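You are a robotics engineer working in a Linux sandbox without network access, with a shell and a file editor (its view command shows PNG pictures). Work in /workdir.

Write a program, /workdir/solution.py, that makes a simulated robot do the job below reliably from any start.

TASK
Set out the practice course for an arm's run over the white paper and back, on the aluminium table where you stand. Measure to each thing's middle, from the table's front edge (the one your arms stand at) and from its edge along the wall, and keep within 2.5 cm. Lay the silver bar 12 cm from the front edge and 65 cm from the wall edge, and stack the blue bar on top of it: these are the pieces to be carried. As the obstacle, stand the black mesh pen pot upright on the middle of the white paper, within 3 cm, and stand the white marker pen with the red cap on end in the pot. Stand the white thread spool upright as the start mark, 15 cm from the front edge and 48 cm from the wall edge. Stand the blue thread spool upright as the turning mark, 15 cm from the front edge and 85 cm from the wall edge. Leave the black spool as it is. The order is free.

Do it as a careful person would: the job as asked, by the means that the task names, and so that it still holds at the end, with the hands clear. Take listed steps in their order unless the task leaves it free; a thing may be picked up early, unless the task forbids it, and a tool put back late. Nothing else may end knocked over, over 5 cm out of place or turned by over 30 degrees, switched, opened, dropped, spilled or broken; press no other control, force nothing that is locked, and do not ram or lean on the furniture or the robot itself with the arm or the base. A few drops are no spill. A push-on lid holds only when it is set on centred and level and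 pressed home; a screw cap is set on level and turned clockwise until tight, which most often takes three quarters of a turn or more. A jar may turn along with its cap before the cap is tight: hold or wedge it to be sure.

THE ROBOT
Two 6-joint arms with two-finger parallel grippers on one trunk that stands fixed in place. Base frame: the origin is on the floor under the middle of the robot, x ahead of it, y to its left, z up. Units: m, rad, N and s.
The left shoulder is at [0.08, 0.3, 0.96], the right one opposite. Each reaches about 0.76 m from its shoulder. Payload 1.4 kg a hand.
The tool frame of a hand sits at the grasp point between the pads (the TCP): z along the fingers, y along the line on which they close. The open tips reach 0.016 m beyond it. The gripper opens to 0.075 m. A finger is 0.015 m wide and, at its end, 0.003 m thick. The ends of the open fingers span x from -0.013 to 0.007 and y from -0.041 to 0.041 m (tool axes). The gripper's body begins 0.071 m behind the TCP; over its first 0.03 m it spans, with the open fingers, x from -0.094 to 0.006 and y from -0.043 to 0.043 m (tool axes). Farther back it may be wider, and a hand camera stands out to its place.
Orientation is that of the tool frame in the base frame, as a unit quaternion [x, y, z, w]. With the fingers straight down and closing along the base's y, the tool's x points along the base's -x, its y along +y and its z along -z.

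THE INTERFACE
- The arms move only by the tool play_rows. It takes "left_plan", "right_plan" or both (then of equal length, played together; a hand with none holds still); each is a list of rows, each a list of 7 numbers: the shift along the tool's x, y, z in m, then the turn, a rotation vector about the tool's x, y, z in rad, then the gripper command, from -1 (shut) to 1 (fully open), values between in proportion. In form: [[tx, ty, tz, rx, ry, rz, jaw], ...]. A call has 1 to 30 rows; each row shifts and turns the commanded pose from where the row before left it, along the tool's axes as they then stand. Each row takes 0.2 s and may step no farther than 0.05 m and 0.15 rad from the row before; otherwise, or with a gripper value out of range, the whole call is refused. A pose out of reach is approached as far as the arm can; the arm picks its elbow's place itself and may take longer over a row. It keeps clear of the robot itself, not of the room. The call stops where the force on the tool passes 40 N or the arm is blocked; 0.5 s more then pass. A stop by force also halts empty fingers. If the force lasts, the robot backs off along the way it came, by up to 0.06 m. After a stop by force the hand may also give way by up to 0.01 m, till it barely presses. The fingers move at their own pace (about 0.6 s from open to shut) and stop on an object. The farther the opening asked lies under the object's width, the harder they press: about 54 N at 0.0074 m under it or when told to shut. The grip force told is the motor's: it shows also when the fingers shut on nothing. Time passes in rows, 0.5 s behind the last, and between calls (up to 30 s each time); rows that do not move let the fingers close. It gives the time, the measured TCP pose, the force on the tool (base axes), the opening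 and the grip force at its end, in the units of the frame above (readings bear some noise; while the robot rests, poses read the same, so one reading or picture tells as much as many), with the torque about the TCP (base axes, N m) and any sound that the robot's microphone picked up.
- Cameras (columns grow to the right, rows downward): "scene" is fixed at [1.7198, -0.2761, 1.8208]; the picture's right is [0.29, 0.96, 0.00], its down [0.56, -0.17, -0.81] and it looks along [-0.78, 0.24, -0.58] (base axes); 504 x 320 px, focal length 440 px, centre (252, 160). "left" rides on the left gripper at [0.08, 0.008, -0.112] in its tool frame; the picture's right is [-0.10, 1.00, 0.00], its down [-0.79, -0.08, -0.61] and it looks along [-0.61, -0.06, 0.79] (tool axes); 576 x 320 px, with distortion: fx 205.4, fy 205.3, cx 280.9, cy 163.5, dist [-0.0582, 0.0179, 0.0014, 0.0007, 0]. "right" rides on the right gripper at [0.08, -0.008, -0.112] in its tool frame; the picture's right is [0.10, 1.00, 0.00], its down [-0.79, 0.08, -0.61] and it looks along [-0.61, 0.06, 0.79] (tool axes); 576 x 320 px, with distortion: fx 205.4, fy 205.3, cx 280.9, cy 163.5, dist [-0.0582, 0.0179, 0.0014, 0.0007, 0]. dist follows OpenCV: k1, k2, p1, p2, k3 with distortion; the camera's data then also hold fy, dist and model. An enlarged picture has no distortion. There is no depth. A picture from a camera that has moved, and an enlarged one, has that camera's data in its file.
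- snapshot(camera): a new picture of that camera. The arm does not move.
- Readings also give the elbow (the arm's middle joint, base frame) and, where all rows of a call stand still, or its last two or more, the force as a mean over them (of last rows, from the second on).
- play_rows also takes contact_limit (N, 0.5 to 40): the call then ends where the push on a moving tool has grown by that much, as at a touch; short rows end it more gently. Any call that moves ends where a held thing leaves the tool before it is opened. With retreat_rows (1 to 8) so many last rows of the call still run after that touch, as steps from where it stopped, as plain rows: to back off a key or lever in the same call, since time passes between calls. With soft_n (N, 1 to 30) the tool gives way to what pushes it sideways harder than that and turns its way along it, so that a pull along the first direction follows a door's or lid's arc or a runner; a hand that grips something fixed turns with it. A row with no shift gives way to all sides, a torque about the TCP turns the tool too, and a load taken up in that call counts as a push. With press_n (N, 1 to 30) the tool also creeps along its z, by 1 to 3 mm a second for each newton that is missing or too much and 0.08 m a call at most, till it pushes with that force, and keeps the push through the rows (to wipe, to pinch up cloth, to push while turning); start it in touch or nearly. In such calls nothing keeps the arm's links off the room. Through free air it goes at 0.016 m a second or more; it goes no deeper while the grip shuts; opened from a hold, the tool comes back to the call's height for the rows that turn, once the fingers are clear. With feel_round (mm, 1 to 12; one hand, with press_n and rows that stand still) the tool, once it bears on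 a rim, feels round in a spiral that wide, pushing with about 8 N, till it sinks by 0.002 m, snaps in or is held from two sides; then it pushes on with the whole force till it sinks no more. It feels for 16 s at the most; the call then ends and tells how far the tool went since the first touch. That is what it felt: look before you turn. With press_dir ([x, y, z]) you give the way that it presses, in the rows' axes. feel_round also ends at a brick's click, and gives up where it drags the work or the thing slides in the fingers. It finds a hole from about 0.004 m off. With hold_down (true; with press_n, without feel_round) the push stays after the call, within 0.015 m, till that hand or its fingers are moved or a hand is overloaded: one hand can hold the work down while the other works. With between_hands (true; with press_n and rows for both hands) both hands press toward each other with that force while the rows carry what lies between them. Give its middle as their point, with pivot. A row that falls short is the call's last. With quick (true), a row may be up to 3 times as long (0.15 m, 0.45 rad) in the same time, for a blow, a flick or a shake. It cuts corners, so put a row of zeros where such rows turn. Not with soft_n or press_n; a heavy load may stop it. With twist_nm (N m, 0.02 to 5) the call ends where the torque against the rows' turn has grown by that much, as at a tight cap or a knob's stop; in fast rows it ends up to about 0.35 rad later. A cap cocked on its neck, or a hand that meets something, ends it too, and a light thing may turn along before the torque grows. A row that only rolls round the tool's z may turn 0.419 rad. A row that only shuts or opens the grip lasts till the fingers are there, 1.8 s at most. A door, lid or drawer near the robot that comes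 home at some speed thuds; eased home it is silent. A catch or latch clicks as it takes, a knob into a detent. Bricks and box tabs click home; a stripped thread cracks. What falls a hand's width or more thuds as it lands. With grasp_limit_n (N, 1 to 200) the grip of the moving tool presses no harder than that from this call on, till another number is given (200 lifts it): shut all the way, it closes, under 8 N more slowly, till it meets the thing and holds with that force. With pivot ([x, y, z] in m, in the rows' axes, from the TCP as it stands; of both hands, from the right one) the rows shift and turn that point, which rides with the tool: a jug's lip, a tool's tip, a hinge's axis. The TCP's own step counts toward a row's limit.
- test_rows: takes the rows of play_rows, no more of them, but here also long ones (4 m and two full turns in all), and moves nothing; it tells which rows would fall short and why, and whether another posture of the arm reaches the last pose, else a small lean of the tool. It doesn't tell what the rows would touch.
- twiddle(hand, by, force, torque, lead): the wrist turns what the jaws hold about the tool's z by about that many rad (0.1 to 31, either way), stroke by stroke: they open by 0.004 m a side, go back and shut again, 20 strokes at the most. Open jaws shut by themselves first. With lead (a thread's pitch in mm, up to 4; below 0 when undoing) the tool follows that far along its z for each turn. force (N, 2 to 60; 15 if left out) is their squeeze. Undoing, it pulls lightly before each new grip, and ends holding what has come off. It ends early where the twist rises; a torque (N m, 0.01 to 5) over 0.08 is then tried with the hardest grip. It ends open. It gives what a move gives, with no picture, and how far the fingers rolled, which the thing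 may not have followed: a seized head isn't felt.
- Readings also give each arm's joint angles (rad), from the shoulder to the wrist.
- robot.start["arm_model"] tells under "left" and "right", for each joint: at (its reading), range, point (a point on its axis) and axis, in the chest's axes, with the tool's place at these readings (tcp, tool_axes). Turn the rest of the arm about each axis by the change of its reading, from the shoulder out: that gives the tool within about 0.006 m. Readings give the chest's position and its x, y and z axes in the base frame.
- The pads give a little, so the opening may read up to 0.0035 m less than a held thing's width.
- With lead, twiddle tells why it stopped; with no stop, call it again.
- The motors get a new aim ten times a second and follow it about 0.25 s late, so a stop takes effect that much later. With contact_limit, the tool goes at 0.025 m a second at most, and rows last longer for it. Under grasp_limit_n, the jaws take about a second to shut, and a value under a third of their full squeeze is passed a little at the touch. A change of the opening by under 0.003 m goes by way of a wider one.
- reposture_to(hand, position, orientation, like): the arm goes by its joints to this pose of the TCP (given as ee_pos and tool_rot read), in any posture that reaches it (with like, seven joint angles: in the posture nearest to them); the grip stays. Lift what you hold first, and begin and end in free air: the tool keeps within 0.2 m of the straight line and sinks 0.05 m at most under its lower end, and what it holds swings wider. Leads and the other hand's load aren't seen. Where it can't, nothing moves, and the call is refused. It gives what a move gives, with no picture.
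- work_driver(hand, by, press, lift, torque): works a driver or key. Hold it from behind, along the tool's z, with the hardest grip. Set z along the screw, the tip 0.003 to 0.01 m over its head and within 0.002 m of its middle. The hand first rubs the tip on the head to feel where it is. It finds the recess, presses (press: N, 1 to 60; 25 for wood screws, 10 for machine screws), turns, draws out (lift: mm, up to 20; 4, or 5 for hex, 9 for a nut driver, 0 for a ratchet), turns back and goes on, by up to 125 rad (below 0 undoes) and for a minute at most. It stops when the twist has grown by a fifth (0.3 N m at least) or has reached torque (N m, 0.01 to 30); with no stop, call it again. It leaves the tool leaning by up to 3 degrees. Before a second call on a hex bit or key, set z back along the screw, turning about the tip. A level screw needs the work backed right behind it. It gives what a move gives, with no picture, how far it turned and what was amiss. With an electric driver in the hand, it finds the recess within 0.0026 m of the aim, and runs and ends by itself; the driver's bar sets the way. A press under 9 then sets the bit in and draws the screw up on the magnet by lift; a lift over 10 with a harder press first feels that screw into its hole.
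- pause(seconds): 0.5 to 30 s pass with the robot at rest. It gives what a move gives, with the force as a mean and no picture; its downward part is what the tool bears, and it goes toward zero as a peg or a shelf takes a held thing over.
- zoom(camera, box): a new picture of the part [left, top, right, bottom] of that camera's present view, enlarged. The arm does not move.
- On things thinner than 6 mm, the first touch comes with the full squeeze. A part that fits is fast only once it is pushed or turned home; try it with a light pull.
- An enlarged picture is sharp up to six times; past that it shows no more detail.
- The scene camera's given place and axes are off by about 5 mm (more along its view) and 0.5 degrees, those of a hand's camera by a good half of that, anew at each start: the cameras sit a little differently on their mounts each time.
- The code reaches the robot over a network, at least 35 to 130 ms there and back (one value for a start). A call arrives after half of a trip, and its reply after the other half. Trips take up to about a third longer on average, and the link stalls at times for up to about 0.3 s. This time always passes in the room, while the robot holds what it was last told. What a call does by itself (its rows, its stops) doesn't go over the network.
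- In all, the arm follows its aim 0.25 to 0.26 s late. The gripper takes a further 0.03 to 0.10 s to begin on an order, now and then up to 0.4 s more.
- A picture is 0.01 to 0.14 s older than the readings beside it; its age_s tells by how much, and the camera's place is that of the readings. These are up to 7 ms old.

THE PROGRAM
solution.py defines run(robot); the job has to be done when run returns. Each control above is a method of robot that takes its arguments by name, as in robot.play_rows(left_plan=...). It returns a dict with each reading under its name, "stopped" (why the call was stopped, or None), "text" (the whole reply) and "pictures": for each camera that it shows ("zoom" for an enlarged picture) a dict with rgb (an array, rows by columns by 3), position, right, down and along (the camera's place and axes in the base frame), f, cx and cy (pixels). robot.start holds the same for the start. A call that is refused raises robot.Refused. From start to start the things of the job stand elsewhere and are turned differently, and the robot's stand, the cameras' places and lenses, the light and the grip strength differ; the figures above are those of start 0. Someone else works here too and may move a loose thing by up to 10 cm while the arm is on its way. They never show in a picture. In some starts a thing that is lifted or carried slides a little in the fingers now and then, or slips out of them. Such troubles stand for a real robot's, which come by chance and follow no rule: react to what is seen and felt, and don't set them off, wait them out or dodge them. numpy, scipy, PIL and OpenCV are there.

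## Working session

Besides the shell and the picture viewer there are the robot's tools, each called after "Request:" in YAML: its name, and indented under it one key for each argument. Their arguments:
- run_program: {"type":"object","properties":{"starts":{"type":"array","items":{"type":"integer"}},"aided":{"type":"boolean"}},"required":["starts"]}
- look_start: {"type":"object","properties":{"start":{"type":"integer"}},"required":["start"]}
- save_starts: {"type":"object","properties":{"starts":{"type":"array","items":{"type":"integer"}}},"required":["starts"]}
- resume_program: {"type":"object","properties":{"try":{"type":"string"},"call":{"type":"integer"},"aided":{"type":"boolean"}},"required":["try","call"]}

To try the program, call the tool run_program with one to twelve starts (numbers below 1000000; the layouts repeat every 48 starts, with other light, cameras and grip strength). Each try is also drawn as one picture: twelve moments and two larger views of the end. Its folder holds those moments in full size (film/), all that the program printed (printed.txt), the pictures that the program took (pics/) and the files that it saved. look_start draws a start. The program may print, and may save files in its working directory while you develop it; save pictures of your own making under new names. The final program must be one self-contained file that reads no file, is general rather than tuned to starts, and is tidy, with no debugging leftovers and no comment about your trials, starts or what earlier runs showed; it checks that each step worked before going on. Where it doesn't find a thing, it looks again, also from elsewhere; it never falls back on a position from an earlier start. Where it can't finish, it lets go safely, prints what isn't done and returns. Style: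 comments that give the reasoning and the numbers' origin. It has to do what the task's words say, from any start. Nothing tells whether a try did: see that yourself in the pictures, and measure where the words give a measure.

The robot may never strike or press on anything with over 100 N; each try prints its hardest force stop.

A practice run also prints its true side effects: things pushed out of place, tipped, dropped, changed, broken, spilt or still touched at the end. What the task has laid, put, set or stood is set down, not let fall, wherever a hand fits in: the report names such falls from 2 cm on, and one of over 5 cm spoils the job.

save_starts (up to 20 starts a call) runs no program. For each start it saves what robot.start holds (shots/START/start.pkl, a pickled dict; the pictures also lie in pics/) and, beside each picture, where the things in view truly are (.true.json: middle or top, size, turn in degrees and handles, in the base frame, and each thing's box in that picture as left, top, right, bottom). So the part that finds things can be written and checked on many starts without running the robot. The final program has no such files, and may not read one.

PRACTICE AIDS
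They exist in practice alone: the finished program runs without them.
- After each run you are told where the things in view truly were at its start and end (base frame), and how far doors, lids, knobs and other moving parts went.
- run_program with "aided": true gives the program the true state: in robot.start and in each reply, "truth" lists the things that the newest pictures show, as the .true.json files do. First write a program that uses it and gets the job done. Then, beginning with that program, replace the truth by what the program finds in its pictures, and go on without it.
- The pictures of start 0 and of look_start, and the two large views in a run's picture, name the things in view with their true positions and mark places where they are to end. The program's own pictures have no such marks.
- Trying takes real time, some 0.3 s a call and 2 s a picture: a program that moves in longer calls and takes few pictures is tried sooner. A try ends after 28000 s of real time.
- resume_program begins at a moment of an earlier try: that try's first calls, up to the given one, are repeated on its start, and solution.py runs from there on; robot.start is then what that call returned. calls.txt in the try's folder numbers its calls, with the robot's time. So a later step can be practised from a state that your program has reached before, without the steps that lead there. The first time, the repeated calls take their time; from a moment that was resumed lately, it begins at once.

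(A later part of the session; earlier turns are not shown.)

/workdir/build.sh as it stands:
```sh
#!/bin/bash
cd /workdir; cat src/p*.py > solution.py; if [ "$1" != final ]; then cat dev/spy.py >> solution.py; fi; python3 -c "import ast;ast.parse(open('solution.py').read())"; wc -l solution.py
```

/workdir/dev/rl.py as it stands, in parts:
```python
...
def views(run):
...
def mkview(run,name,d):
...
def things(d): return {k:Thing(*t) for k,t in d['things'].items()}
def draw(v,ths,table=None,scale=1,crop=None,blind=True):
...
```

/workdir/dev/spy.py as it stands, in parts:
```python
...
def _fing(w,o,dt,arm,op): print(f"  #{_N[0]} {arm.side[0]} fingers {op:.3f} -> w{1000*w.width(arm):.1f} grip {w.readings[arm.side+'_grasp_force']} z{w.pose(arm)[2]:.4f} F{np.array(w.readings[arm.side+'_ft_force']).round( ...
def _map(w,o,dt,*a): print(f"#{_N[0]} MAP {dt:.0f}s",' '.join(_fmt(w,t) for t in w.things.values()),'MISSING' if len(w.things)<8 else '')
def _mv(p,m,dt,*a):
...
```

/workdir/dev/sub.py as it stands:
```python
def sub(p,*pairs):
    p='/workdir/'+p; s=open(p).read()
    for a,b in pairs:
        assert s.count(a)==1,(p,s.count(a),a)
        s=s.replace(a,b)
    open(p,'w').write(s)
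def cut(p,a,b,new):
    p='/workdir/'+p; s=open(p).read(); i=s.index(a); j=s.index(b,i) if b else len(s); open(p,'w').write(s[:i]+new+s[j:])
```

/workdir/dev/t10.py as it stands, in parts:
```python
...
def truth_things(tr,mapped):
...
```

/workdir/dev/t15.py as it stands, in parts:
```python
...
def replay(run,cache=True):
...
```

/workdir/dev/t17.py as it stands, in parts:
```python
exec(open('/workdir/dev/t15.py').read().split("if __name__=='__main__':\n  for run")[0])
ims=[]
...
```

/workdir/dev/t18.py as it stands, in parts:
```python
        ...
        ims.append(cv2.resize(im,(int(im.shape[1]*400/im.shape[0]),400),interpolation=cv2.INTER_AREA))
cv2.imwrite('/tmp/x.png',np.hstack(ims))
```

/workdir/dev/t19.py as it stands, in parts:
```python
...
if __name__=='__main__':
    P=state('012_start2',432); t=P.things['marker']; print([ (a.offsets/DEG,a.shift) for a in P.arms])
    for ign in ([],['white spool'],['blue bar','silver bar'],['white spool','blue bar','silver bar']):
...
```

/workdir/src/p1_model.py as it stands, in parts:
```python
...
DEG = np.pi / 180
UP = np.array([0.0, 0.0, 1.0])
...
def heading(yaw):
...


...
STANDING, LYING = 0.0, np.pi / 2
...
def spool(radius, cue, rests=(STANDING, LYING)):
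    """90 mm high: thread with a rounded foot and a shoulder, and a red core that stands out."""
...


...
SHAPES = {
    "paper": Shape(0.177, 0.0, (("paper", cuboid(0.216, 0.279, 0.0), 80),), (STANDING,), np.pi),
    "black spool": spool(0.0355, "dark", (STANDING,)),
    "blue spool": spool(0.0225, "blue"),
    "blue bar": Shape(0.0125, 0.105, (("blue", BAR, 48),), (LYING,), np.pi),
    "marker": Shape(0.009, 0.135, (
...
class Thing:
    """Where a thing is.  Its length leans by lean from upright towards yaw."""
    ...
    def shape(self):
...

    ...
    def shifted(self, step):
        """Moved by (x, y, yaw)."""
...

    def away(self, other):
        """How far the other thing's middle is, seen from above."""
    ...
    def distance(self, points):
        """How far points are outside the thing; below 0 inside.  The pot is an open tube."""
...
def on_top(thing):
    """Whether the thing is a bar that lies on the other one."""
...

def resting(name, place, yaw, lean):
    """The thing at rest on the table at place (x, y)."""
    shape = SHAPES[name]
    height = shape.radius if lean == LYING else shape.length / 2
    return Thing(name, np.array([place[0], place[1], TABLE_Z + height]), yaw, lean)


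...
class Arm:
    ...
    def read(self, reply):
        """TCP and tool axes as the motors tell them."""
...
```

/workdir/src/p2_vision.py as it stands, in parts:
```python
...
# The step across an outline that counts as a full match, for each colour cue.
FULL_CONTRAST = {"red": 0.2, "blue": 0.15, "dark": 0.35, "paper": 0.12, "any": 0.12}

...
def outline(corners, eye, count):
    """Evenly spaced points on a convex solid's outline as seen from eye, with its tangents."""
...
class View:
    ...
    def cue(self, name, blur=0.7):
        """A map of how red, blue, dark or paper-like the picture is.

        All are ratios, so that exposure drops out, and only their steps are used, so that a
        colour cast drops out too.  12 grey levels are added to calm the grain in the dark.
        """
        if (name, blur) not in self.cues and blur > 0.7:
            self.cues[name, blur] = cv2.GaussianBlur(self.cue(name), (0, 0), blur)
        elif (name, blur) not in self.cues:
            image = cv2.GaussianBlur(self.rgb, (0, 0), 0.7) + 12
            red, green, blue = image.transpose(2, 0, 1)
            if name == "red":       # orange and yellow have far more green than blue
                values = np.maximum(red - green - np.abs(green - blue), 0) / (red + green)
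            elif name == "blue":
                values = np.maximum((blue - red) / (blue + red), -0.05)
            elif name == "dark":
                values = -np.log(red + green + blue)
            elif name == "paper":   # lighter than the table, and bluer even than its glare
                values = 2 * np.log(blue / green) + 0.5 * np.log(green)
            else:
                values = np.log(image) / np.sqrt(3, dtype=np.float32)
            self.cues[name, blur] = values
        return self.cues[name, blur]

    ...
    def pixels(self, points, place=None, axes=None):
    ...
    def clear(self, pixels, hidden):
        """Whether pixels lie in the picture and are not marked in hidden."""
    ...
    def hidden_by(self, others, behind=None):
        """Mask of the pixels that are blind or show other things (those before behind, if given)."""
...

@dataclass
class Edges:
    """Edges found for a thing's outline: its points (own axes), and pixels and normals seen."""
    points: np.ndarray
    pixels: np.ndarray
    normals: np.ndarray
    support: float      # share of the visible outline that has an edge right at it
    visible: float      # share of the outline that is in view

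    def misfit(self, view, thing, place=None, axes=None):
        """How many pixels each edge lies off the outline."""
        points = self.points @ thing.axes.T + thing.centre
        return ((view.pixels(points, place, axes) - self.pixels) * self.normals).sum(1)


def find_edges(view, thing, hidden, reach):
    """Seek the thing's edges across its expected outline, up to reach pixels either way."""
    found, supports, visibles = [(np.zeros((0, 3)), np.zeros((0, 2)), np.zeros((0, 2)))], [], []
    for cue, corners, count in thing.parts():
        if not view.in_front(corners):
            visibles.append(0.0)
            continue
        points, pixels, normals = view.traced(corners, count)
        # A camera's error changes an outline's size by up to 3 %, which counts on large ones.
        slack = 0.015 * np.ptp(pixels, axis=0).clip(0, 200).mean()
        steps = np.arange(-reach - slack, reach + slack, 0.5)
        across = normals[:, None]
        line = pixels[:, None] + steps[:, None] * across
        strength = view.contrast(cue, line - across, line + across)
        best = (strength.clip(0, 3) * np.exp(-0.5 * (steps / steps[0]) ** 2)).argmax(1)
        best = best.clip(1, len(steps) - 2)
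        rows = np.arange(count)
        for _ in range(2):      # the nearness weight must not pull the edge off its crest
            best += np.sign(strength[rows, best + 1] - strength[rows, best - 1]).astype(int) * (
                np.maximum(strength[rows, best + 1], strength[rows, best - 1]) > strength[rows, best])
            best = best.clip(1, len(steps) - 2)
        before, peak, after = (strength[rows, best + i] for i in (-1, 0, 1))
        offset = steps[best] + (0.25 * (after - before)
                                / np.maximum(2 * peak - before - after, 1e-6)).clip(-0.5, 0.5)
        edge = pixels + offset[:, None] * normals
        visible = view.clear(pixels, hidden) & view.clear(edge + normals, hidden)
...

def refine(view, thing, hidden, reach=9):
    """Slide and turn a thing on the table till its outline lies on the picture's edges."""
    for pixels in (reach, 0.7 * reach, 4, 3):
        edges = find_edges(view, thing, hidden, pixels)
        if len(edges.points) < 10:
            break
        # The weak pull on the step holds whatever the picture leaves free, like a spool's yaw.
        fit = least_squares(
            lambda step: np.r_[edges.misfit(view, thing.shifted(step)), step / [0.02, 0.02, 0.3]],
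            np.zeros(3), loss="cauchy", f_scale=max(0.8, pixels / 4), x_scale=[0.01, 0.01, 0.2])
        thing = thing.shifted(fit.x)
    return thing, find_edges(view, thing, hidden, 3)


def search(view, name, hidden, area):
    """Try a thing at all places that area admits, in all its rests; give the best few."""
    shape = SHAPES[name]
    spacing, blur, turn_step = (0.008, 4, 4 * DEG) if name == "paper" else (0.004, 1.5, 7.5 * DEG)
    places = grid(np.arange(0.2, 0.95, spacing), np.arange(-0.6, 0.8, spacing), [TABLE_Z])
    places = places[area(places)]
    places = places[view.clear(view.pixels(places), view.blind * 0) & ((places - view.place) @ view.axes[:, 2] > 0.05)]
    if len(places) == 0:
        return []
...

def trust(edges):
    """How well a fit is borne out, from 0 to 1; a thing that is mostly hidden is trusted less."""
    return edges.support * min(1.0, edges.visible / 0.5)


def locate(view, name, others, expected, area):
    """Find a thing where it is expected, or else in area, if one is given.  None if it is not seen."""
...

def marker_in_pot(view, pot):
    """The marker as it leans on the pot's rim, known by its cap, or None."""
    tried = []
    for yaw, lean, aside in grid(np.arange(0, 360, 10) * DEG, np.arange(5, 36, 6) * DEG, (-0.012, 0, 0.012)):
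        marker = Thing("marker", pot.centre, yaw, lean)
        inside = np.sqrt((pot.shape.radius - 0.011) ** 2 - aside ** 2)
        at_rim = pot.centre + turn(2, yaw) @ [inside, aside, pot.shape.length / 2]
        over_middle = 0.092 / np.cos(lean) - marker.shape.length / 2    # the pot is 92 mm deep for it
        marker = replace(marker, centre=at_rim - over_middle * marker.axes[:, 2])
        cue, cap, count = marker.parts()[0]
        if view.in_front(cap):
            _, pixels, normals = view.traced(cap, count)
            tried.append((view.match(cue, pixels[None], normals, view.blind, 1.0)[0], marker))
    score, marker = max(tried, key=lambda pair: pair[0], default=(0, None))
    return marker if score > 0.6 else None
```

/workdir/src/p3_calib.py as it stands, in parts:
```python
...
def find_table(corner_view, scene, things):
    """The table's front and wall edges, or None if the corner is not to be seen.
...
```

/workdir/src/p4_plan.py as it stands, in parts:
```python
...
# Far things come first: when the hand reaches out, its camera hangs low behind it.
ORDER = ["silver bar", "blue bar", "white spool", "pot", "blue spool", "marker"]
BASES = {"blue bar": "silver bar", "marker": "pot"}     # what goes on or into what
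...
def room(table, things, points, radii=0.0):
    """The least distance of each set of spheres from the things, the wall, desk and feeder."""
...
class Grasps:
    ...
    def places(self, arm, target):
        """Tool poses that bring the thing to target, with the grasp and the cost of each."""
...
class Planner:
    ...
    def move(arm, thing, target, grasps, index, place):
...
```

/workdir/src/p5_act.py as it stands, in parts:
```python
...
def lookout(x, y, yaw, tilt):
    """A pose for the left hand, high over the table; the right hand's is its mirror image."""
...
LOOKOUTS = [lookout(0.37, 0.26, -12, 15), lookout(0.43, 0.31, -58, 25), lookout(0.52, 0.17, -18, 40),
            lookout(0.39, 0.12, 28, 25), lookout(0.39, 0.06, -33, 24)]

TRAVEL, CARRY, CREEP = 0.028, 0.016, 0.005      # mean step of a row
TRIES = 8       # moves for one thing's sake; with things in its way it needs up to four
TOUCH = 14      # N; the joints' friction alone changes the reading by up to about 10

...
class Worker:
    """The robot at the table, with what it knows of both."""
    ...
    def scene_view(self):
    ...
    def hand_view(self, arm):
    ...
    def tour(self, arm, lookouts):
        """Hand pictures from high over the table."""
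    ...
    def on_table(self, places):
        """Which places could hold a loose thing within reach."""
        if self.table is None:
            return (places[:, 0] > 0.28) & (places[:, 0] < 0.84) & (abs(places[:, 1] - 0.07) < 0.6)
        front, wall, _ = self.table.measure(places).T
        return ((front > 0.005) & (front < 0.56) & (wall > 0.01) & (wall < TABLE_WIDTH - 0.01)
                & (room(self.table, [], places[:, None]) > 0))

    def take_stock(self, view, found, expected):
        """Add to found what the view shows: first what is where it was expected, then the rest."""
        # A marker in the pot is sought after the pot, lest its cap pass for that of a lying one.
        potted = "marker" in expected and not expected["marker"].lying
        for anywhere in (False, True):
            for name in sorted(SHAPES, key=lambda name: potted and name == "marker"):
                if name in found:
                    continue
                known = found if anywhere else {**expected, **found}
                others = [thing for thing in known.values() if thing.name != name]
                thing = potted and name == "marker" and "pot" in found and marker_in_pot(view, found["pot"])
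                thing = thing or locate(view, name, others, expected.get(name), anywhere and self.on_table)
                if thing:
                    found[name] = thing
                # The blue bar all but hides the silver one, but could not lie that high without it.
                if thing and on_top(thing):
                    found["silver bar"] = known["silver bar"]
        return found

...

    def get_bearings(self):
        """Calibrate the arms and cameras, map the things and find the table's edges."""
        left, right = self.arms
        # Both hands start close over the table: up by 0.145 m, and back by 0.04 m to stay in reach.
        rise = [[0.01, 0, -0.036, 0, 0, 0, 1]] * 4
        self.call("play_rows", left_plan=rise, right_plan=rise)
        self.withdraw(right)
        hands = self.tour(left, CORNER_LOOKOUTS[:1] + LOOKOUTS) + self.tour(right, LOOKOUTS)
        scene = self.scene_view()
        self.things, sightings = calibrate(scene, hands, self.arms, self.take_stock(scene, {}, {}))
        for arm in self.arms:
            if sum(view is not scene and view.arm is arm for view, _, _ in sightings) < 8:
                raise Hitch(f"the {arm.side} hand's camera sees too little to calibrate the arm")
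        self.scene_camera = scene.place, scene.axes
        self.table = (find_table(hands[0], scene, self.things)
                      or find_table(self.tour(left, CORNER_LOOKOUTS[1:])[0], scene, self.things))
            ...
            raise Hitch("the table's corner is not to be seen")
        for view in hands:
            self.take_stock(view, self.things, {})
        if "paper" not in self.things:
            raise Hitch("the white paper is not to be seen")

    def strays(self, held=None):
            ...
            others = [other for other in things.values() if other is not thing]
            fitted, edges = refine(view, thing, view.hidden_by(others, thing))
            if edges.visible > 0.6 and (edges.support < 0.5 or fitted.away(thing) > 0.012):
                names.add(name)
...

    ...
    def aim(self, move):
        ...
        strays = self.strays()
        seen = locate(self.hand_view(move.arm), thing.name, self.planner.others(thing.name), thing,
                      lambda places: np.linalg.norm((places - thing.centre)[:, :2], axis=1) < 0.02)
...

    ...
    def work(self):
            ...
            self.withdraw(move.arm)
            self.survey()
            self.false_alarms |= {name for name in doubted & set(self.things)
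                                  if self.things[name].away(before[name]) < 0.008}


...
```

```bash
cd /workdir && awk '/#3[678][0-9] /' runs/012_start18/dbg.txt | cut -c1-170 | head -14;  awk '/#3[23][0-9] /' runs/012_start19/dbg.txt | cut -c1-190 | head -12; awk '/#4[01][0-9] /' runs/012_start19/dbg.txt | cut -c1-190 | head -12
```

```text
  #360 l go [0.442 0.202 1.034] y-9 t15 err(ahead,side,up)[-1.   3.8  3.6] [0.9 0.4] F[-5.8  1.2 -3.2] w50.2 g0  
  #361 l go [0.479 0.186 1.024] y-15 t15 err(ahead,side,up)[ 0.8 -0.3  0.4] [-0.2  0.4] F[-8.   2.6 -5.1] w50.2 g0  
  #362 l go [0.502 0.152 0.944] y-22 t15 err(ahead,side,up)[-0.  -1.9  5.3] [0.2 0.2] F[-1.1  0.5  1.8] w50.2 g0  
  #369 aim corr [-0.1 -0.2  0. ] -0.6
  #370 l go [0.507 0.149 0.899] y-23 t15 err(ahead,side,up)[ 0.4 -0.6 -1.1] [-0.4  0.1] F[-1.3 -0.2  1.3] w50.2 g0  
  #371 l go [0.511 0.148 0.869] y-23 t15 err(ahead,side,up)[-0.4 -1.1 -1.7] [-0.3 -0.2] F[-5.1  2.9  1. ] w50.2 g0  
  #372 l fingers 0.000 -> w0.0 grip 39.6 z0.8674 F[-4.6  2.   0.3]
  #373 PEEK lowered off(ahead,side,up) [-54.1 -14.9   1.7] {'yaw': -24.0, 'tilt': 18, 'foot_top_z': [0.847, 0.87]}
  #374 l fingers 0.050 -> w50.4 grip 0.0 z0.8678 F[-3.9  1.2  1.1]
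  #375 l go [0.511 0.148 0.896] y-23 t15 err(ahead,side,up)[ -4.2  -0.5 -10.5] [ 0.  -1.5] F[-2.5 -0.4 -2.2] w50.4 g0  
  #376 l go [0.511 0.148 0.896] y-23 t15 err(ahead,side,up)[-0.4  0.3 -3.1] [ 0.  -0.6] F[ 3.2 -1.6 -1.3] w50.4 g0  
  #377 l go [0.502 0.152 0.942] y-23 t15 err(ahead,side,up)[ 0.6  0.7 -0.7] [ 0.1 -0. ] F[-2.1  0.3 -2.3] w50.4 g0  
  #378 l go [0.489 0.169 1.027] y-23 t15 err(ahead,side,up)[-0.5 -2.6 13.6] [-0.3  2.2] F[ 2.4 -1.9  2.7] w50.4 g0  
  #379 l go [0.489 0.169 1.027] y-23 t15 err(ahead,side,up)[-0.7  0.4 -2.5] [ 0.1 -0.4] F[-8.9  2.8 -3.2] w50.4 g0  
  #321 aim corr [ 0.2 -0.6  0. ] -0.1
  #322 r go [0.403 0.225 0.895] y21 t50 err(ahead,side,up)[-2.   5.6  1.8] [0.6 0.3] F[-3.2 -5.7  0.2] w50.1 g0  
  #323 r go [0.403 0.225 0.895] y21 t50 err(ahead,side,up)[0.8 3.7 0.9] [0.4 0.2] F[ 0.1 -0.3  0.2] w50.1 g0  
  #324 r go [0.415 0.229 0.868] y21 t50 err(ahead,side,up)[ 0.7 -2.3  2.9] [-0.2  0.3] F[-1.8 -1.5  0. ] w50.1 g0  
  #325 r go [0.415 0.229 0.868] y21 t50 err(ahead,side,up)[ 1.1 -1.   2.3] [-0.2  0.2] F[-0.3 -1.4  1. ] w50.1 g0  
  #326 r go [0.415 0.229 0.868] y21 t50 err(ahead,side,up)[0.5 0.  1.8] [-0.1  0.2] F[-3.4 -7.4  1.4] w49.6 g0  
  #327 r fingers 0.000 -> w18.9 grip 60.2 z0.8696 F[-1.7 -2.6  1.8]
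  #328 PEEK gripped off(ahead,side,up) [-1.4 -0.5 -1.8] {'yaw': -161.0, 'tilt': 1, 'foot_top_z': [0.85, 0.869]}
  #329 r go [0.415 0.229 0.896] y21 t50 err(ahead,side,up)[ -2.9  -2.  -13.2] [ 0.1 -1.3] F[ -5.8 -10.4  -1.1] w18.9 g60  
  #330 r go [0.415 0.229 0.896] y21 t50 err(ahead,side,up)[-0.5 -1.2 -5.5] [ 0.  -0.9] F[ -5.5 -12.2  -2.3] w18.9 g60  
  #331 r go [0.405 0.209 0.921] y27 t50 err(ahead,side,up)[-0.3  1.3 -2.5] [-0.5 -0.1] F[4.3 8.4 1.5] w0.0 g46  
  #332 PEEK lowered off(ahead,side,up) [-13.3   1.2 -49.5] {'yaw': -154.0, 'tilt': 36, 'foot_top_z': [0.846, 0.873]}
  #401 aim corr [-0.  -0.6  0. ] 0.8
  #402 l go [0.446 0.154 0.926] y0 t25 err(ahead,side,up)[ 1.8 -2.5  3.5] [-0.4  0.6] F[ 1.4 -0.6  2.1] w75.0 g0  
  #403 l go [0.446 0.154 0.926] y0 t25 err(ahead,side,up)[ 1.1 -1.9 -0.7] [-0.4  0. ] F[ 1.4 -0.4  2.4] w75.0 g0  
  #404 l go [0.453 0.154 0.897] y0 t25 err(ahead,side,up)[-1.6 -0.2 -0. ] [-0.  -0.2] F[ 2.7 -1.6  2.3] w75.0 g0  
  #405 l fingers 0.000 -> w24.5 grip 60.3 z0.8958 F[-2.7  0.3  0.9]
  #406 PEEK gripped off(ahead,side,up) [ 3.  -1.8  1.3] {'yaw': -90.0, 'tilt': 0, 'foot_top_z': [0.875, 0.9]}
  #407 l go [0.453 0.154 0.925] y0 t25 err(ahead,side,up)[ -4.5   1.5 -13.5] [ 0.1 -1.9] F[-2.4  0.  -5.2] w24.5 g60  
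  #408 l go [0.453 0.154 0.925] y0 t25 err(ahead,side,up)[-0.2 -0.2 -3.6] [-0.  -0.9] F[ 5.6 -3.  -1.2] w24.5 g60  
  #409 l go [0.492 0.118 0.924] y4 t25 err(ahead,side,up)[ 4.7  1.2 18.9] [-0.1  2.7] F[-5.5  4.  -1.3] w0.0 g41  
  #410 l go [0.492 0.118 0.924] y4 t25 err(ahead,side,up)[ 4.   1.1 15.7] [-0.2  2.2] F[ 2.1 -0.4  0.2] w0.0 g42 stopped in row 1 (left hand): the held thing left the tool; the comman 
  #411 PEEK lowered off(ahead,side,up) [ 10.6  -0.8 -67. ] {'yaw': -90.0, 'tilt': 0, 'foot_top_z': [0.85, 0.875]}
  #412 l fingers 0.075 -> w74.8 grip 0.0 z0.9392 F[ 0.4 -0.5 -0.5]
```

```bash
cd /workdir && cat dev/t15.py; cat dev/t10.py | head -30; sed -n 72,80p src/p2_vision.py
```

```text
"""replay calibration on logged views; compare with truth"""
exec(open('/workdir/dev/t10.py').read().split("if __name__")[0])
MODEL=pickle.load(open('/workdir/shots/0/start.pkl','rb'))['arm_model']
def handview(run,L,n,name,d,arms):
    side=name.split('_')[1]; arm=arms[side]
    rd=[x[3] for x in L if x[1]=='play_rows' and x[0]<n][-1]
    v=mkview(run,name,d); v.__class__=HandView; v.arm=arm; v.tcp,tool=arm.read(rd); v.angles=arm.inverse(v.tcp,tool)[0]
    v.mounted=tool.T@(d['given'][0]-v.tcp),tool.T@d['given'][1]; v.name=name; v.n=n
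    v.place,v.axes=v.camera(arm.offsets,arm.shift,arm.mount); return v
def replay(run,cache=True):
    L=pickle.load(open(f'/workdir/runs/{run}/log.pkl','rb')); V=views(run)
    arms={s:Arm(s,MODEL[s]) for s in('left','right')}
    k=[i for i,x in enumerate(V) if 'scene' in x[1]][0]
    scene=mkview(run,V[k][1],V[k][2]); scene.place,scene.axes=scene.given
    f=f'/workdir/runs/{run}/recal.pkl'
    if cache and os.path.exists(f):
        c=pickle.load(open(f,'rb'))
        for s,a in arms.items(): a.offsets,a.shift,a.mount=c['arms'][s]
        scene.place,scene.axes=c['scene']; th={k:Thing(*t) for k,t in c['things'].items()}
        hands=[handview(run,L,n,name,d,arms) for n,name,d,tr in V[:k]]
    else:
        hands=[handview(run,L,n,name,d,arms) for n,name,d,tr in V[:k]]
        w=Worker.__new__(Worker); w.table=None
        th,S=calibrate(scene,hands,list(arms.values()),w.take_stock(scene,{},{}))
        pickle.dump(dict(arms={s:(a.offsets,a.shift,a.mount) for s,a in arms.items()},scene=(scene.place,scene.axes),things={k:(t.name,t.centre,t.yaw,t.lean) for k,t in th.items()}),open(f,'wb'))
    return scene,hands,arms,th,V[k][3],V
if __name__=='__main__':
  for run in sys.argv[1:]:
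    scene,hands,arms,th,tr,V=replay(run,False); T=truth_things(tr,th)
    e=np.array([th[n].centre-T[n].centre for n in th if n in T and n!='paper'])*1000; m=np.median(e,0)
    P=pickle.load(open(f'/workdir/runs/{run}/poses.pkl','rb')); E=[]
    for p in P:
        if p['n']>hands[-1].n and p['k']>=2:
            a=arms[p['side']]; tcp,tool=a.forward(p['ang']+a.offsets); c=tcp+a.shift+tool@(p['mounted'][0]+a.mount[3:]); R=tool@rotation(a.mount[:3])@p['mounted'][1]
            E.append(1000*((tcp+a.shift)-(p['p']+p['a']@R.T@(tcp+a.shift-c)))-m)
    E=np.array(E)
    tb=find_table(hands[0],scene,th); top=tr['table']['top']; c=np.array([top[0]-.5095,top[1]+.598,.85])
    pts=Table(c,0.).point(*np.array(list(MARKS.values())).T)
    te=(tb.point(*np.array(list(MARKS.values())).T)-pts)*1000-m if tb else np.nan*m[None]
    print(run[4:],'map',m[:2].round(0),'scatter',abs(e-m).max().round(1),'tcp-map rms',np.sqrt((E**2).mean(0)).round(1),'max',abs(E).max(0).round(0),'marks',te[:,:2].mean(0).round(0),'yaw %.1f'%np.degrees(tb.yaw))
"""true camera pose for every hand view of aided runs"""
exec(open('/workdir/dev/rl.py').read())
import os
def truth_things(tr,mapped):
    o={}
    for n,t in tr.items():
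        if n=='table': continue
        c=np.array(t['centre'],float); yaw=np.radians(t.get('yaw') or 0)+(np.pi/2 if 'bar' in n else 0)
        if n=='paper': k=np.array(t['corners']); yaw=np.arctan2(*(k[1]-k[0])[1::-1])-np.pi/2; c=k.mean(0)
        lying=n in('marker','blue bar','silver bar')
        th=resting(n,c,yaw,LYING*lying)
        if n=='blue bar' and abs(c[2]-.8875)<.002: th=replace(th,centre=th.centre+.025*UP)
        if abs(th.centre[2]-c[2])>.0025: continue
        if lying and n in mapped and abs(wrap(mapped[n].yaw-th.yaw))>1.6: th=th.shifted([0,0,np.pi])
        o[n]=th
    return o
def fitcam(v,T,arm,ang,mounted):
    def cam(x):
        tcp,tool=arm.forward(ang+arm.offsets+x)
        return tcp+tool@(mounted[0]+arm.mount[3:]),tool@rotation(arm.mount[:3])@mounted[1]
    x=np.zeros(6)
    for reach,tol in ((45,12),(20,5),(6,2),(3,1.2),(3,1)):
        v.place,v.axes=cam(x); S=[]
        for n,t in T.items():
            hid=v.hidden_by([o for o in T.values() if o is not t],t)
            if reach<10: e=find_edges(v,t,hid,min(reach,4)); g=e.support>.5 and e.visible>.25
            else: e=slide_edges(v,t,v.blind,reach); g=e and e.support>.7 and e.visible>.5
            if g: S.append((t,e))
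        if not S: return None
        def res(x):

        All are ratios, so that exposure drops out, and only their steps are used, so that a
        colour cast drops out too.  12 grey levels are added to calm the grain in the dark.
        """
        if (name, blur) not in self.cues and blur > 0.7:
            self.cues[name, blur] = cv2.GaussianBlur(self.cue(name), (0, 0), blur)
        elif (name, blur) not in self.cues:
            image = cv2.GaussianBlur(self.rgb, (0, 0), 0.7) + 12
            red, green, blue = image.transpose(2, 0, 1)
```

```bash
cd /workdir && rm -rf src_012 && cp -r src src_012 && cat > /tmp/e.py <<'E'
exec(open('/workdir/dev/sub.py').read())
cut('src/p2_vision.py','def refine(view, thing','def search(view', '''@dataclass
class Fit:
    """A thing as fitted to pictures."""
    thing: Thing
    support: float      # share of the visible outline that has an edge right at it
    visible: float      # how much outline is in view: 1 for each picture that shows all of it

    @property
    def trust(self):
        """From 0 to 1; a thing that is mostly hidden is trusted less."""
        return self.support * min(1.0, self.visible / 0.5)

    @property
    def evidence(self):
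        """For choosing among fits: by chance alone, edges support up to half of an outline."""
        return self.visible * (self.support - 0.5)


def refine(views, thing, others):
    """Slide and turn a thing on the table till its outline lies on the edges in all the views."""
    masks = [view.hidden_by(others, thing) for view in views]
    for reach in (9, 6, 4, 3, 3):
        found = [find_edges(view, thing, mask, reach) for view, mask in zip(views, masks)]
        seen = [(view, edges) for view, edges in zip(views, found) if len(edges.points) >= 10]
        if not seen:
            break

        def residuals(step):
            # The weak pull on the step holds whatever the pictures leave free, like a spool's yaw.
            moved = thing.shifted(step)
            return np.concatenate([edges.misfit(view, moved) for view, edges in seen]
                                  + [step / [0.02, 0.02, 0.3]])

        thing = thing.shifted(least_squares(residuals, np.zeros(3), loss="cauchy", x_scale=[0.01, 0.01, 0.2],
                                            f_scale=max(0.8, reach / 4)).x)
    visible = sum(edges.visible for edges in found)
    return Fit(thing, sum(edges.support * edges.visible for edges in found) / max(visible, 1e-6), visible)


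''')
cut('src/p2_vision.py','def trust(edges)','def marker_in_pot','''def locate(views, name, others, expected, area):
    """Find a thing where it is expected, or else in area, if one is given.  None if it is not seen."""
    below = [other for other in others if {name, other.name} == {"blue bar", "silver bar"}]

    def possible(thing):
        if on_top(thing):
            return any(other.distance(thing.centre - 2 * thing.shape.radius * UP) < 0 for other in below)
        # Two things cannot share a place: a like outline there is the other thing's.
        return not any(thing.away(other) < 0.7 * (thing.shape.radius + other.shape.radius)
                       for other in others if "paper" not in (name, other.name) and not on_top(other))

    def best_of(guesses, least):
        fits = [refine(views, guess, others) for guess in guesses]
        for fit in fits:    # seen from one side, a half-hidden standing thing can pass for a toppled one
            fit.support -= 0.1 * (fit.thing.lean != fit.thing.shape.rests[0])
        fits = [fit for fit in fits if fit.trust >= least and possible(fit.thing)]
        return max(fits, key=lambda fit: fit.evidence).thing if fits else None

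    guesses = []
    if expected and expected.lean in expected.shape.rests:
        # A long thing's sides fit just as well when it has slid lengthwise.
        guesses = [replace(expected, centre=expected.centre + slid * heading(expected.yaw))
                   for slid in ((0, -0.02, 0.02) if expected.lying else (0,))]
    thing = best_of(guesses, 0.7)
    if thing or not area:
        return thing
    for view in views:
        fits = [refine([view], guess, others) for guess in search(view, name, view.hidden_by(others), area)]
        guesses += [fit.thing for fit in sorted(fits, key=lambda fit: -fit.evidence)[:3] if fit.trust > 0.5]
    if name == "blue bar":
        guesses += [Thing(name, other.centre + 2 * other.shape.radius * UP, yaw, LYING)
                    for other in below for yaw in np.arange(0, 180, 20) * DEG]
    return best_of(guesses, 0.58)


''')
E
python3 /tmp/e.py; cat > dev/t22.py <<'E'
"""multi-view support of true things, and multi-view search from scratch"""
exec(open('/workdir/dev/t15.py').read().split("if __name__")[0])
import time
for run in sys.argv[1:]:
    scene,hands,arms,th,tr,V=replay(run); T=truth_things(tr,th); o=[]
    for n,t in th.items():
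        oth=[x for x in th.values() if x is not t]; a=refine([scene],t,oth); t0=time.time(); b=refine([scene]+hands,t,oth); dt=time.time()-t0
        o.append(f"{n[:2]}{n.split()[-1][0]} {a.support:.2f}/{b.support:.2f}x{b.visible:.0f} d{1000*b.thing.away(t):.0f}")
    print(run[4:],' | '.join(o),'%.2f'%dt)
E
ls runs/012_*/recal.pkl runs/010_*/recal.pkl 2>/dev/null | wc -l
```

```text
12
```

```bash
cd /workdir && cat > /tmp/e.py <<'E'
exec(open('/workdir/dev/sub.py').read())
cut('src/p2_vision.py','def locate(views','def marker_in_pot','''def locate(views, name, others, expected, area):
    """Find a thing where it is expected, or else in area, if one is given.  None if it is not seen."""
    def fitted(guess, views=views):
        fit = refine(views, guess, others)
        if on_top(fit.thing):   # a single view tells no heights
            possible = len(views) > 1 or any(bears(other, fit.thing) for other in others)
        else:                   # two things cannot share a place: a like outline there is the other's
            possible = not any(fit.thing.away(other) < 0.7 * (guess.shape.radius + other.shape.radius)
                               for other in others if "paper" not in (name, other.name) and not on_top(other))
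        # Seen from one side, a half-hidden standing thing can pass for a toppled one.
        return replace(fit, support=possible * fit.support - 0.1 * (guess.lean != guess.shape.rests[0]))

    fits = []
    if expected and expected.lean in expected.shape.rests:
        fit = fitted(expected)
        # A long thing's sides fit just as well when it has slid lengthwise; only its ends tell.
        for slid in (-0.02, 0.02) if expected.lying and fit.support < 0.85 else ():
            rival = fitted(expected.shifted(slid * heading(expected.yaw)))
            fit = rival if rival.trust > fit.trust + 0.08 else fit
        if fit.trust >= 0.7:
            return fit.thing
        fits.append(fit)
    for view in views if area else ():
        found = [fitted(guess, [view]) for guess in search(view, name, view.hidden_by(others), area)]
        for fit in sorted((fit for fit in found if fit.trust > 0.5), key=lambda fit: -fit.evidence)[:3]:
            fits.append(fitted(fit.thing))
            if name == "blue bar":      # it would look the same from here if it lay on the other bar
                sight = view.place - fit.thing.centre
                nearer = fit.thing.centre + 2 * fit.thing.shape.radius * sight / sight[2]
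                fits.append(fitted(replace(fit.thing, centre=nearer)))
    fits = [fit for fit in fits if area and fit.trust >= 0.58]
    return max(fits, key=lambda fit: fit.evidence).thing if fits else None


''')
sub('src/p1_model.py',('''def resting(name''','''def bears(other, thing):
    """Whether the other thing is a bar that lies under the thing's middle."""
    return "bar" in other.name and other.distance(thing.centre - 2 * thing.shape.radius * UP) < 0


def resting(name'''))
cut('src/p5_act.py','    def take_stock(self','    def get_bearings','''    def take_stock(self, views, expected, anywhere=False):
        """What the views show: first the things that are where expected, then, if so asked, the rest."""
        found = {}
        for area in (None, self.on_table)[:1 + anywhere]:
            for name in SHAPES:
                known = found if area else {**expected, **found}
                others = [thing for thing in known.values() if thing.name != name]
                thing = name not in found and locate(views, name, others, expected.get(name), area)
                if thing:
                    found[name] = thing
                # The blue bar all but hides the silver one, but could not lie that high without it.
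                if thing and on_top(thing):
                    silver = expected.get("silver bar")
                    found["silver bar"] = (silver if silver and bears(silver, thing)
                                           else resting("silver bar", thing.centre, thing.yaw, LYING))
            potted = "marker" in expected and not expected["marker"].lying
            for view in views if "pot" in found and (potted or area) else ():
                if "marker" not in found and (marker := marker_in_pot(view, found["pot"])):
                    found["marker"] = marker
        return found

    def survey(self, in_doubt=False):
        """Renew the map.  The scene camera alone can confirm it, but has too many blind spots to
        tell where a thing has gone: for that the hand cameras look as well."""
        expected, hands = dict(self.things), []
        found = {} if in_doubt else self.take_stock([self.scene_view()], expected)
        for lookouts in (LOOKOUTS, MORE_LOOKOUTS):
            if len(found) < len(SHAPES):
                hands += [view for arm in self.arms for view in self.tour(arm, lookouts)]
                found = self.take_stock([self.scene_view(), *hands], expected, anywhere=True)
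        self.things.clear()
        # Paper and black spool are not handled, so if they are not seen, they are only hidden.
        self.things.update({name: expected[name] for name in ("paper", "black spool") if name in expected})
        self.things.update(found)

''')
sub('src/p5_act.py',
('self.take_stock(scene, {}, {}))','self.take_stock([scene], {}, True))'),
('''        for view in hands:
            self.take_stock(view, self.things, {})
''','''        self.things = self.take_stock([scene, *hands], self.things, anywhere=True)
        if len(self.things) < len(SHAPES):
            self.survey(in_doubt=True)
'''),
('''            fitted, edges = refine(view, thing, view.hidden_by(others, thing))
            if edges.visible > 0.6 and (edges.support < 0.5 or fitted.away(thing) > 0.012):''','''            fit = refine([view], thing, others)
            if fit.visible > 0.6 and (fit.support < 0.5 or fit.thing.away(thing) > 0.012):'''),
('seen = locate(self.hand_view(move.arm), thing.name','seen = locate([self.hand_view(move.arm)], thing.name'),
('            self.survey()\n','            self.survey(in_doubt=bool(doubted))\n'),
('''& (room(self.table, [], places[:, None]) > 0))''','''& (room(self.table, [], places[:, None]) > 0.02))'''),
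('''            lookout(0.39, 0.12, 28, 25), lookout(0.39, 0.06, -33, 24)]
''','''            lookout(0.39, 0.12, 28, 25), lookout(0.39, 0.06, -33, 24)]
# For a thing that those do not show: along the front edge, towards the side, and far out.
MORE_LOOKOUTS = [lookout(0.28, 0.14, -20, 0), lookout(0.28, 0.36, 15, 0), lookout(0.46, 0.40, 25, 20),
                 lookout(0.56, 0.24, -45, 35)]
'''))
sub('dev/t15.py',('w.take_stock(scene,{},{})','w.take_stock([scene],{},True)'))
sub('dev/spy.py',('def _map(w,o,dt,*a):','def _map(w,o,dt,*a,**k):'))
E
python3 /tmp/e.py; ./build.sh; export OMP_NUM_THREADS=1; (python3 dev/t22.py 012_start{0,2,7,8,11,13} > /tmp/o1 2>&1 &  python3 dev/t22.py 012_start{15,16,17,18,19,20} > /tmp/o2 2>&1; wait); cat /tmp/o1 /tmp/o2
```

```text
1729 solution.py
Traceback (most recent call last):
  File "/workdir/dev/t22.py", line 2, in <module>
    exec(open('/workdir/dev/t15.py').read().split("if __name__")[0])
    ~~~~^^^^^^^^^^^^^^^^^^^^^^^^^^^^^^^^^^^^^^^^^^^^^^^^^^^^^^^^^^^^
  File "<string>", line 2
    exec(open('/workdir/dev/t10.py').read().split("
                                                  ^
SyntaxError: unterminated string literal (detected at line 2)
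Traceback (most recent call last):
  File "/workdir/dev/t22.py", line 2, in <module>
    exec(open('/workdir/dev/t15.py').read().split("if __name__")[0])
    ~~~~^^^^^^^^^^^^^^^^^^^^^^^^^^^^^^^^^^^^^^^^^^^^^^^^^^^^^^^^^^^^
  File "<string>", line 2
    exec(open('/workdir/dev/t10.py').read().split("
                                                  ^
SyntaxError: unterminated string literal (detected at line 2)
```

```bash
cd /workdir && sed -i '2s/.*/exec(open("\/workdir\/dev\/t15.py").read().rsplit("if __name__",1)[0])/' dev/t22.py; export OMP_NUM_THREADS=1; (python3 dev/t22.py 012_start{0,2,7,8,11,13} > /tmp/o1 2>&1 &  python3 dev/t22.py 012_start{15,16,17,18,19,20} > /tmp/o2 2>&1; wait); cat /tmp/o1 /tmp/o2
```

```text
start0 pap 1.00/0.83x9 d0 | bls 0.61/0.92x4 d0 | bls 0.90/0.79x4 d0 | blb 0.81/0.95x7 d0 | mam 0.93/0.74x7 d0 | whs 0.82/0.83x9 d0 | pop 0.97/0.99x6 d0 | sib 0.97/0.90x8 d0 0.13
start2 pap 1.00/0.77x8 d0 | bls 0.85/0.94x4 d0 | bls 0.92/0.64x8 d1 | blb 1.00/0.93x7 d0 | mam 0.97/0.72x7 d0 | whs 0.93/0.83x10 d0 | pop 1.00/0.98x9 d0 | sib 0.98/0.86x8 d0 0.12
start7 pap 1.00/0.75x8 d0 | bls 0.62/0.45x6 d19 | bls 0.83/0.74x5 d0 | blb 0.85/0.95x9 d0 | mam 0.82/0.80x7 d0 | whs 0.63/0.71x4 d0 | pop 1.00/0.99x9 d0 | sib 0.97/0.90x8 d0 0.12
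start8 pap 1.00/0.81x9 d0 | bls 0.72/0.91x5 d0 | bls 0.91/0.81x6 d1 | blb 1.00/0.91x6 d0 | mam 0.89/0.82x7 d0 | whs 1.00/0.88x7 d0 | pop 0.88/0.98x10 d0 | sib 0.83/0.90x9 d0 0.12
start11 pap 1.00/0.76x9 d1 | bls 0.75/0.91x5 d1 | bls 0.91/0.75x6 d0 | blb 1.00/0.92x6 d0 | mam 0.99/0.68x7 d0 | whs 0.94/0.85x7 d0 | pop 0.81/0.97x9 d0 | sib 0.99/0.91x8 d0 0.15
start13 pap 1.00/0.78x9 d0 | bls 0.75/0.96x4 d0 | bls 0.91/0.74x6 d0 | blb 1.00/0.84x6 d0 | mam 0.91/0.72x6 d0 | whs 0.98/0.74x6 d0 | pop 0.86/0.89x8 d0 | sib 0.96/0.89x8 d0 0.14
start15 pap 1.00/0.85x8 d0 | bls 0.70/0.80x4 d0 | bls 0.92/0.67x7 d0 | blb 1.00/0.85x6 d0 | mam 0.99/0.71x6 d0 | whs 0.97/0.80x10 d0 | pop 0.81/0.95x8 d0 | sib 0.97/0.86x8 d0 0.12
start16 pap 1.00/0.80x9 d0 | bls 0.80/0.89x5 d1 | bls 0.86/0.62x5 d2 | blb 1.00/0.94x6 d0 | mam 0.89/0.68x8 d0 | whs 0.81/0.79x7 d0 | pop 0.93/0.97x8 d0 | sib 0.90/0.88x9 d0 0.15
start17 pap 0.99/0.79x7 d1 | bls 0.70/0.44x6 d1 | blb 1.00/0.88x9 d0 | mam 0.81/0.74x8 d0 | whs 0.88/0.79x7 d1 | pop 0.96/0.96x7 d0 | sib 0.95/0.91x6 d0 0.14
start18 pap 1.00/0.77x9 d0 | bls 0.62/0.88x5 d1 | bls 0.92/0.79x5 d0 | blb 1.00/0.91x6 d0 | mam 0.92/0.80x7 d0 | whs 0.94/0.75x6 d0 | pop 0.99/0.99x7 d0 | sib 0.97/0.94x8 d0 0.15
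start19 pap 1.00/0.82x8 d0 | bls 0.67/0.92x4 d0 | bls 0.91/0.71x7 d0 | blb 1.00/0.97x6 d0 | mam 0.93/0.70x7 d0 | whs 0.86/0.82x8 d0 | pop 0.86/0.98x8 d0 | sib 0.89/0.91x9 d0 0.13
start20 pap 1.00/0.78x9 d0 | bls 0.88/0.89x5 d0 | bls 0.91/0.72x7 d0 | blb 1.00/0.94x7 d0 | mam 0.88/0.77x8 d0 | whs 0.98/0.76x7 d0 | pop 0.94/0.96x7 d0 | sib 0.97/0.89x7 d0 0.14
```

```bash
cd /workdir && cat > /tmp/a.py <<'E'
exec(open("/workdir/dev/t15.py").read().rsplit("if __name__",1)[0])
ims=[]
for run,nm in (('012_start16','blue spool'),('012_start2','blue spool'),('012_start11','marker')):
    scene,hands,arms,th,tr,V=replay(run); t=th[nm]; oth=[x for x in th.values() if x is not t]; o=[]; row=[]
    for v in hands:
        e=find_edges(v,t,v.hidden_by(oth,t),3)
        if e.visible>.3:
            o.append(f"{v.n}:{e.support:.2f}x{e.visible:.1f}")
            im=draw(v,[t],None,4,None,False); im=cv2.copyMakeBorder(im,120,120,120,120,0); p=((v.pixels(t.centre)+.5)*4).astype(int).clip(0,[575*4,319*4]); row.append(im[p[1]:p[1]+240,p[0]+20:p[0]+220])
    print(run,nm,*o); ims.append(np.hstack((row+[0*row[0]]*8)[:7]))
cv2.imwrite('/tmp/x.png',np.vstack(ims))
E
python3 /tmp/a.py
```

```text
012_start16 blue spool 6:0.81x0.5 14:0.60x1.0 17:0.41x1.0 19:0.86x0.8 23:0.46x1.0
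012_start2 blue spool 6:0.60x1.0 10:0.70x1.0 17:0.71x1.0 19:0.73x0.6 21:0.57x0.9 23:0.53x1.0 25:0.38x1.0
012_start11 marker 6:0.47x1.0 8:0.24x1.0 12:0.79x0.9 14:0.70x0.6 18:0.81x1.0 22:0.72x0.5 26:0.76x0.8
```

View /tmp/x.png

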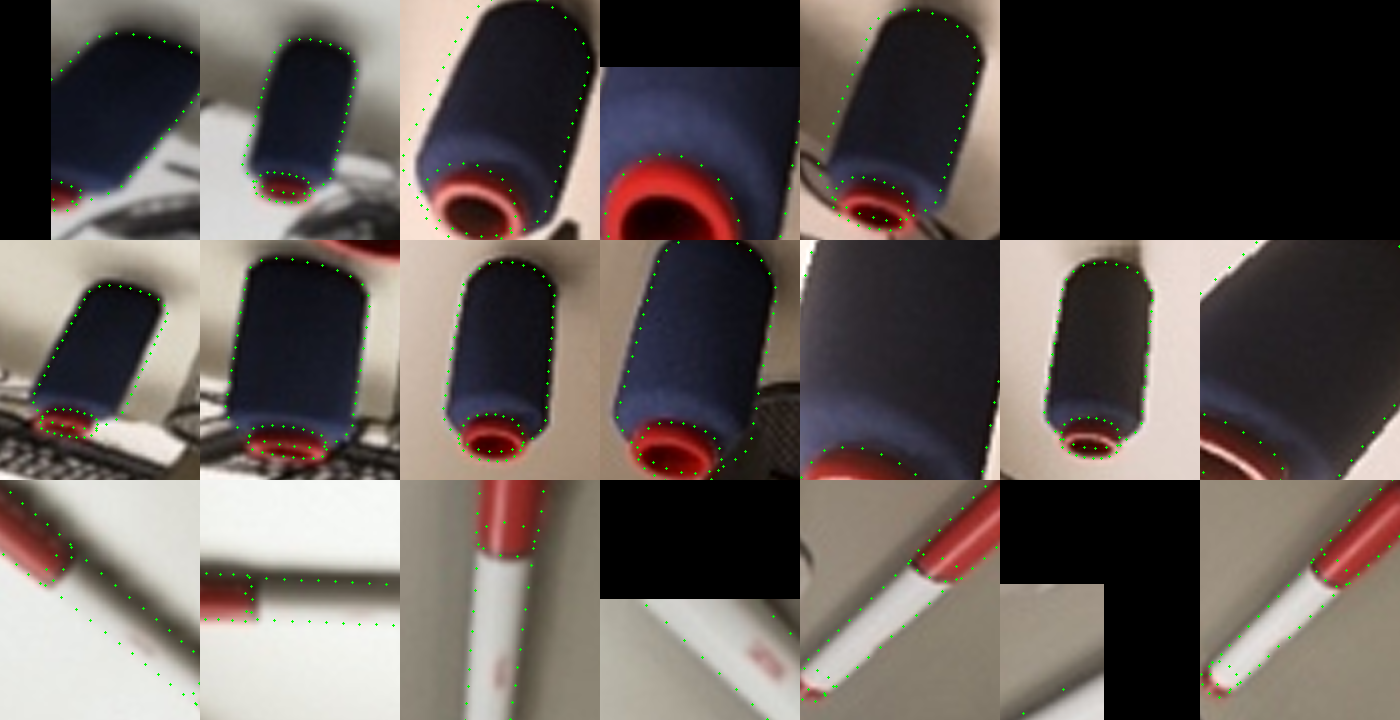

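```bash
cd /workdir && cat > /tmp/e.py <<'E'
exec(open('/workdir/dev/sub.py').read())
sub('src/p2_vision.py',('"blue": 0.15, "dark"','"blue": 0.15, "navy": 0.2, "dark"'),
('''            elif name == "dark":
''','''            elif name == "navy":    # blue where it is lit, black where it is not
                values = self.cue("blue") + 0.4 * self.cue("dark")
            elif name == "dark":
'''))
sub('src/p1_model.py',('spool(0.0225, "blue")','spool(0.0225, "navy")'))
E
python3 /tmp/e.py; cat > dev/t23.py <<'E'
"""multi-view search from scratch against truth"""
exec(open("/workdir/dev/t15.py").read().rsplit("if __name__",1)[0])
import time
for run in sys.argv[1:]:
    scene,hands,arms,th,tr,V=replay(run); T=truth_things(tr,th); w=Worker.__new__(Worker); w.table=find_table(hands[0],scene,th)
    t0=time.time(); F=w.take_stock([scene]+hands,{},True); dt=time.time()-t0; o=[]
    for n in SHAPES:
        if n not in F: o.append(n+' MISSING'); continue
        f=refine([scene]+hands,F[n],[x for x in F.values() if x.name!=n])
        o.append(f"{n[:3]}{n.split()[-1][0]} {f.support:.2f}"+(f" d{1000*F[n].away(T[n]):.0f}" if n in T else '')+(' LEAN' if F[n].lean!=SHAPES[n].rests[0] or on_top(F[n]) else ''))
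    print(run[4:],'|'.join(o),'%.0fs'%dt,flush=True)
E
export OMP_NUM_THREADS=1; (python3 dev/t23.py 012_start{0,2,7,8,11,13} > /tmp/o1 2>&1 &  python3 dev/t23.py 012_start{15,16,17,18,19,20} > /tmp/o2 2>&1; wait); cat /tmp/o1 /tmp/o2
```

```text
start0 papp 0.83 d2|blas 0.92 d2|blus 0.95 d2|blub 0.95 d3|marm 0.74 d1|whis 0.83 d0|potp 0.99 d1|silb 0.90 d1 87s
start2 papp 0.78 d2|blas 0.94 d3|blus 0.90 d2|blub 0.93 d3|marm 0.72 d1|whis 0.83 d2|potp 0.98 d2|silb 0.86 d2 98s
start7 papp 0.75 d0|blas 0.87 d2|blus 0.91 d2|blub 0.95 d1|marm 0.80 d1|whis 0.75 d1|potp 0.99 d1|silb 0.90 d1 92s
start8 papp 0.81 d3|blas 0.93 d5|blus 0.93 d2|blub 0.90 d5|marm 0.81 d3|whis 0.88 d3|potp 0.98 d2|silb 0.90 d3 90s
start11 papp 0.76 d1|blas 0.90 d2|blus 0.93 d1|blub 0.92 d3|marm 0.69 d0|whis 0.83 d0|potp 0.97 d1|silb 0.91 d1 86s
start13 papp 0.78 d4|blas 0.91 d5|blus 0.90 d4|blub 0.83 d5|marm 0.73 d2|whis 0.74 d3|potp 0.89 d4|silb 0.89 d4 84s
start15 papp 0.85 d3|blas 0.81 d3|blus 0.86 d2|blub 0.85 d5|marm 0.72 d4|whis 0.79 d3|potp 0.95 d2|silb 0.87 d3 90s
start16 papp 0.80 d3|blas 0.90 d3|blus 0.84 d1|blub 0.94 d4|marm 0.69 d2|whis 0.81 d2|potp 0.97 d2|silb 0.88 d3 82s
start17 papp 0.79 d4|blas 0.83 d5|blus 0.85 d5|blub 0.88 d4|marm 0.74 d2|whis 0.80 d3|potp 0.96 d5|silb 0.91 d5 97s
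start18 papp 0.77 d0|blas 0.89 d1|blus 0.89 d1|blub 0.90 d1|marm 0.80 d0|whis 0.75 d0|potp 0.99 d2|silb 0.94 d1 82s
start19 papp 0.82 d3|blas 0.91 d4|blus 0.88 d2|blub 0.97 d5|marm 0.69 d2|whis 0.82 d1|potp 0.98 d2|silb 0.91 d3 88s
start20 papp 0.78 d1|blas 0.90 d3|blus 0.89 d2|blub 0.95 d2|marm 0.77 d0|whis 0.76 d0|potp 0.96 d2|silb 0.89 d1 89s
```

```bash
cd /workdir && cat > /tmp/e.py <<'E'
exec(open('/workdir/dev/sub.py').read())
sub('src/p5_act.py',('''            if len(found) < len(SHAPES):
                hands''','''            if not found.keys() >= {"paper", *ORDER}:
                hands'''))
E
python3 /tmp/e.py; cat > dev/t24.py <<'E'
"""scene-only confirmation and aim checks on logged views"""
exec(open("/workdir/dev/t15.py").read().rsplit("if __name__",1)[0])
import re
for run in sys.argv[1:]:
    txt=open(f'/workdir/runs/{run}/dbg.txt').read(); maps=[int(x) for x in re.findall(r'^#(\d+) MAP',txt,re.M)][1:]
    aims={int(x) for x in re.findall(r'#(\d+) aim corr',txt)}; w=Worker.__new__(Worker); o=[]
    mv=[(int(a),b.strip()) for a,b in re.findall(r'^#(\d+) MOVE \S+ \S+ (.*?)\(',txt,re.M)]
    for n,name,d,tr in views(run):
        if n in maps and 'scene' in name:
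            v=mkview(run,name,d); E=things(d); F=w.take_stock([v],E); miss=[k for k in E if k not in F and k!='black spool']
            if miss: o.append(f"{n}:{miss}")
        if n in aims:
            v=mkview(run,name,d); E=things(d); k=[b for a,b in mv if a<n][-1]; t=[x for x in E.values() if x.name.startswith(k)][0]
            s=locate([v],t.name,[x for x in E.values() if x is not t and x.name!='paper'],t,lambda p:np.linalg.norm((p-t.centre)[:,:2],axis=1)<.02)
            if not s or s.away(t)>.008 or s.lean!=t.lean: o.append(f"aim{n}:{t.name} {s and round(1000*s.away(t))}")
    print(run[4:],*o,flush=True)
E
export OMP_NUM_THREADS=1; (python3 dev/t24.py 012_start{0,2,7,8,11,13} > /tmp/o1 2>&1 &  python3 dev/t24.py 012_start{15,16,17,18,19,20} > /tmp/o2 2>&1; wait); cat /tmp/o1 /tmp/o2
```

```text
start0 133:['silver bar'] 470:['marker', 'pot']
start2
start7 323:['white spool'] aim398:marker None 496:['marker', 'pot']
start8 557:['marker', 'pot']
start11 aim179:pot 12 371:['marker', 'pot']
start13 aim164:white spool None 442:['marker', 'pot']
start15 567:['marker', 'pot']
start16
start17 aim163:blue bar 17 aim387:pot 8 533:['marker', 'pot']
start18 aim180:white spool 8 387:['marker'] aim415:marker None 463:['blue bar', 'silver bar'] 514:['marker', 'blue bar', 'silver bar'] 565:['marker', 'silver bar'] aim575:marker None aim607:marker None 629:['silver bar'] aim639:marker None 659:['silver bar'] aim669:marker None 693:['silver bar'] aim703:marker None 725:['silver bar']
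start19 aim321:marker 9 422:['blue bar', 'silver bar'] aim431:marker 9
start20
```

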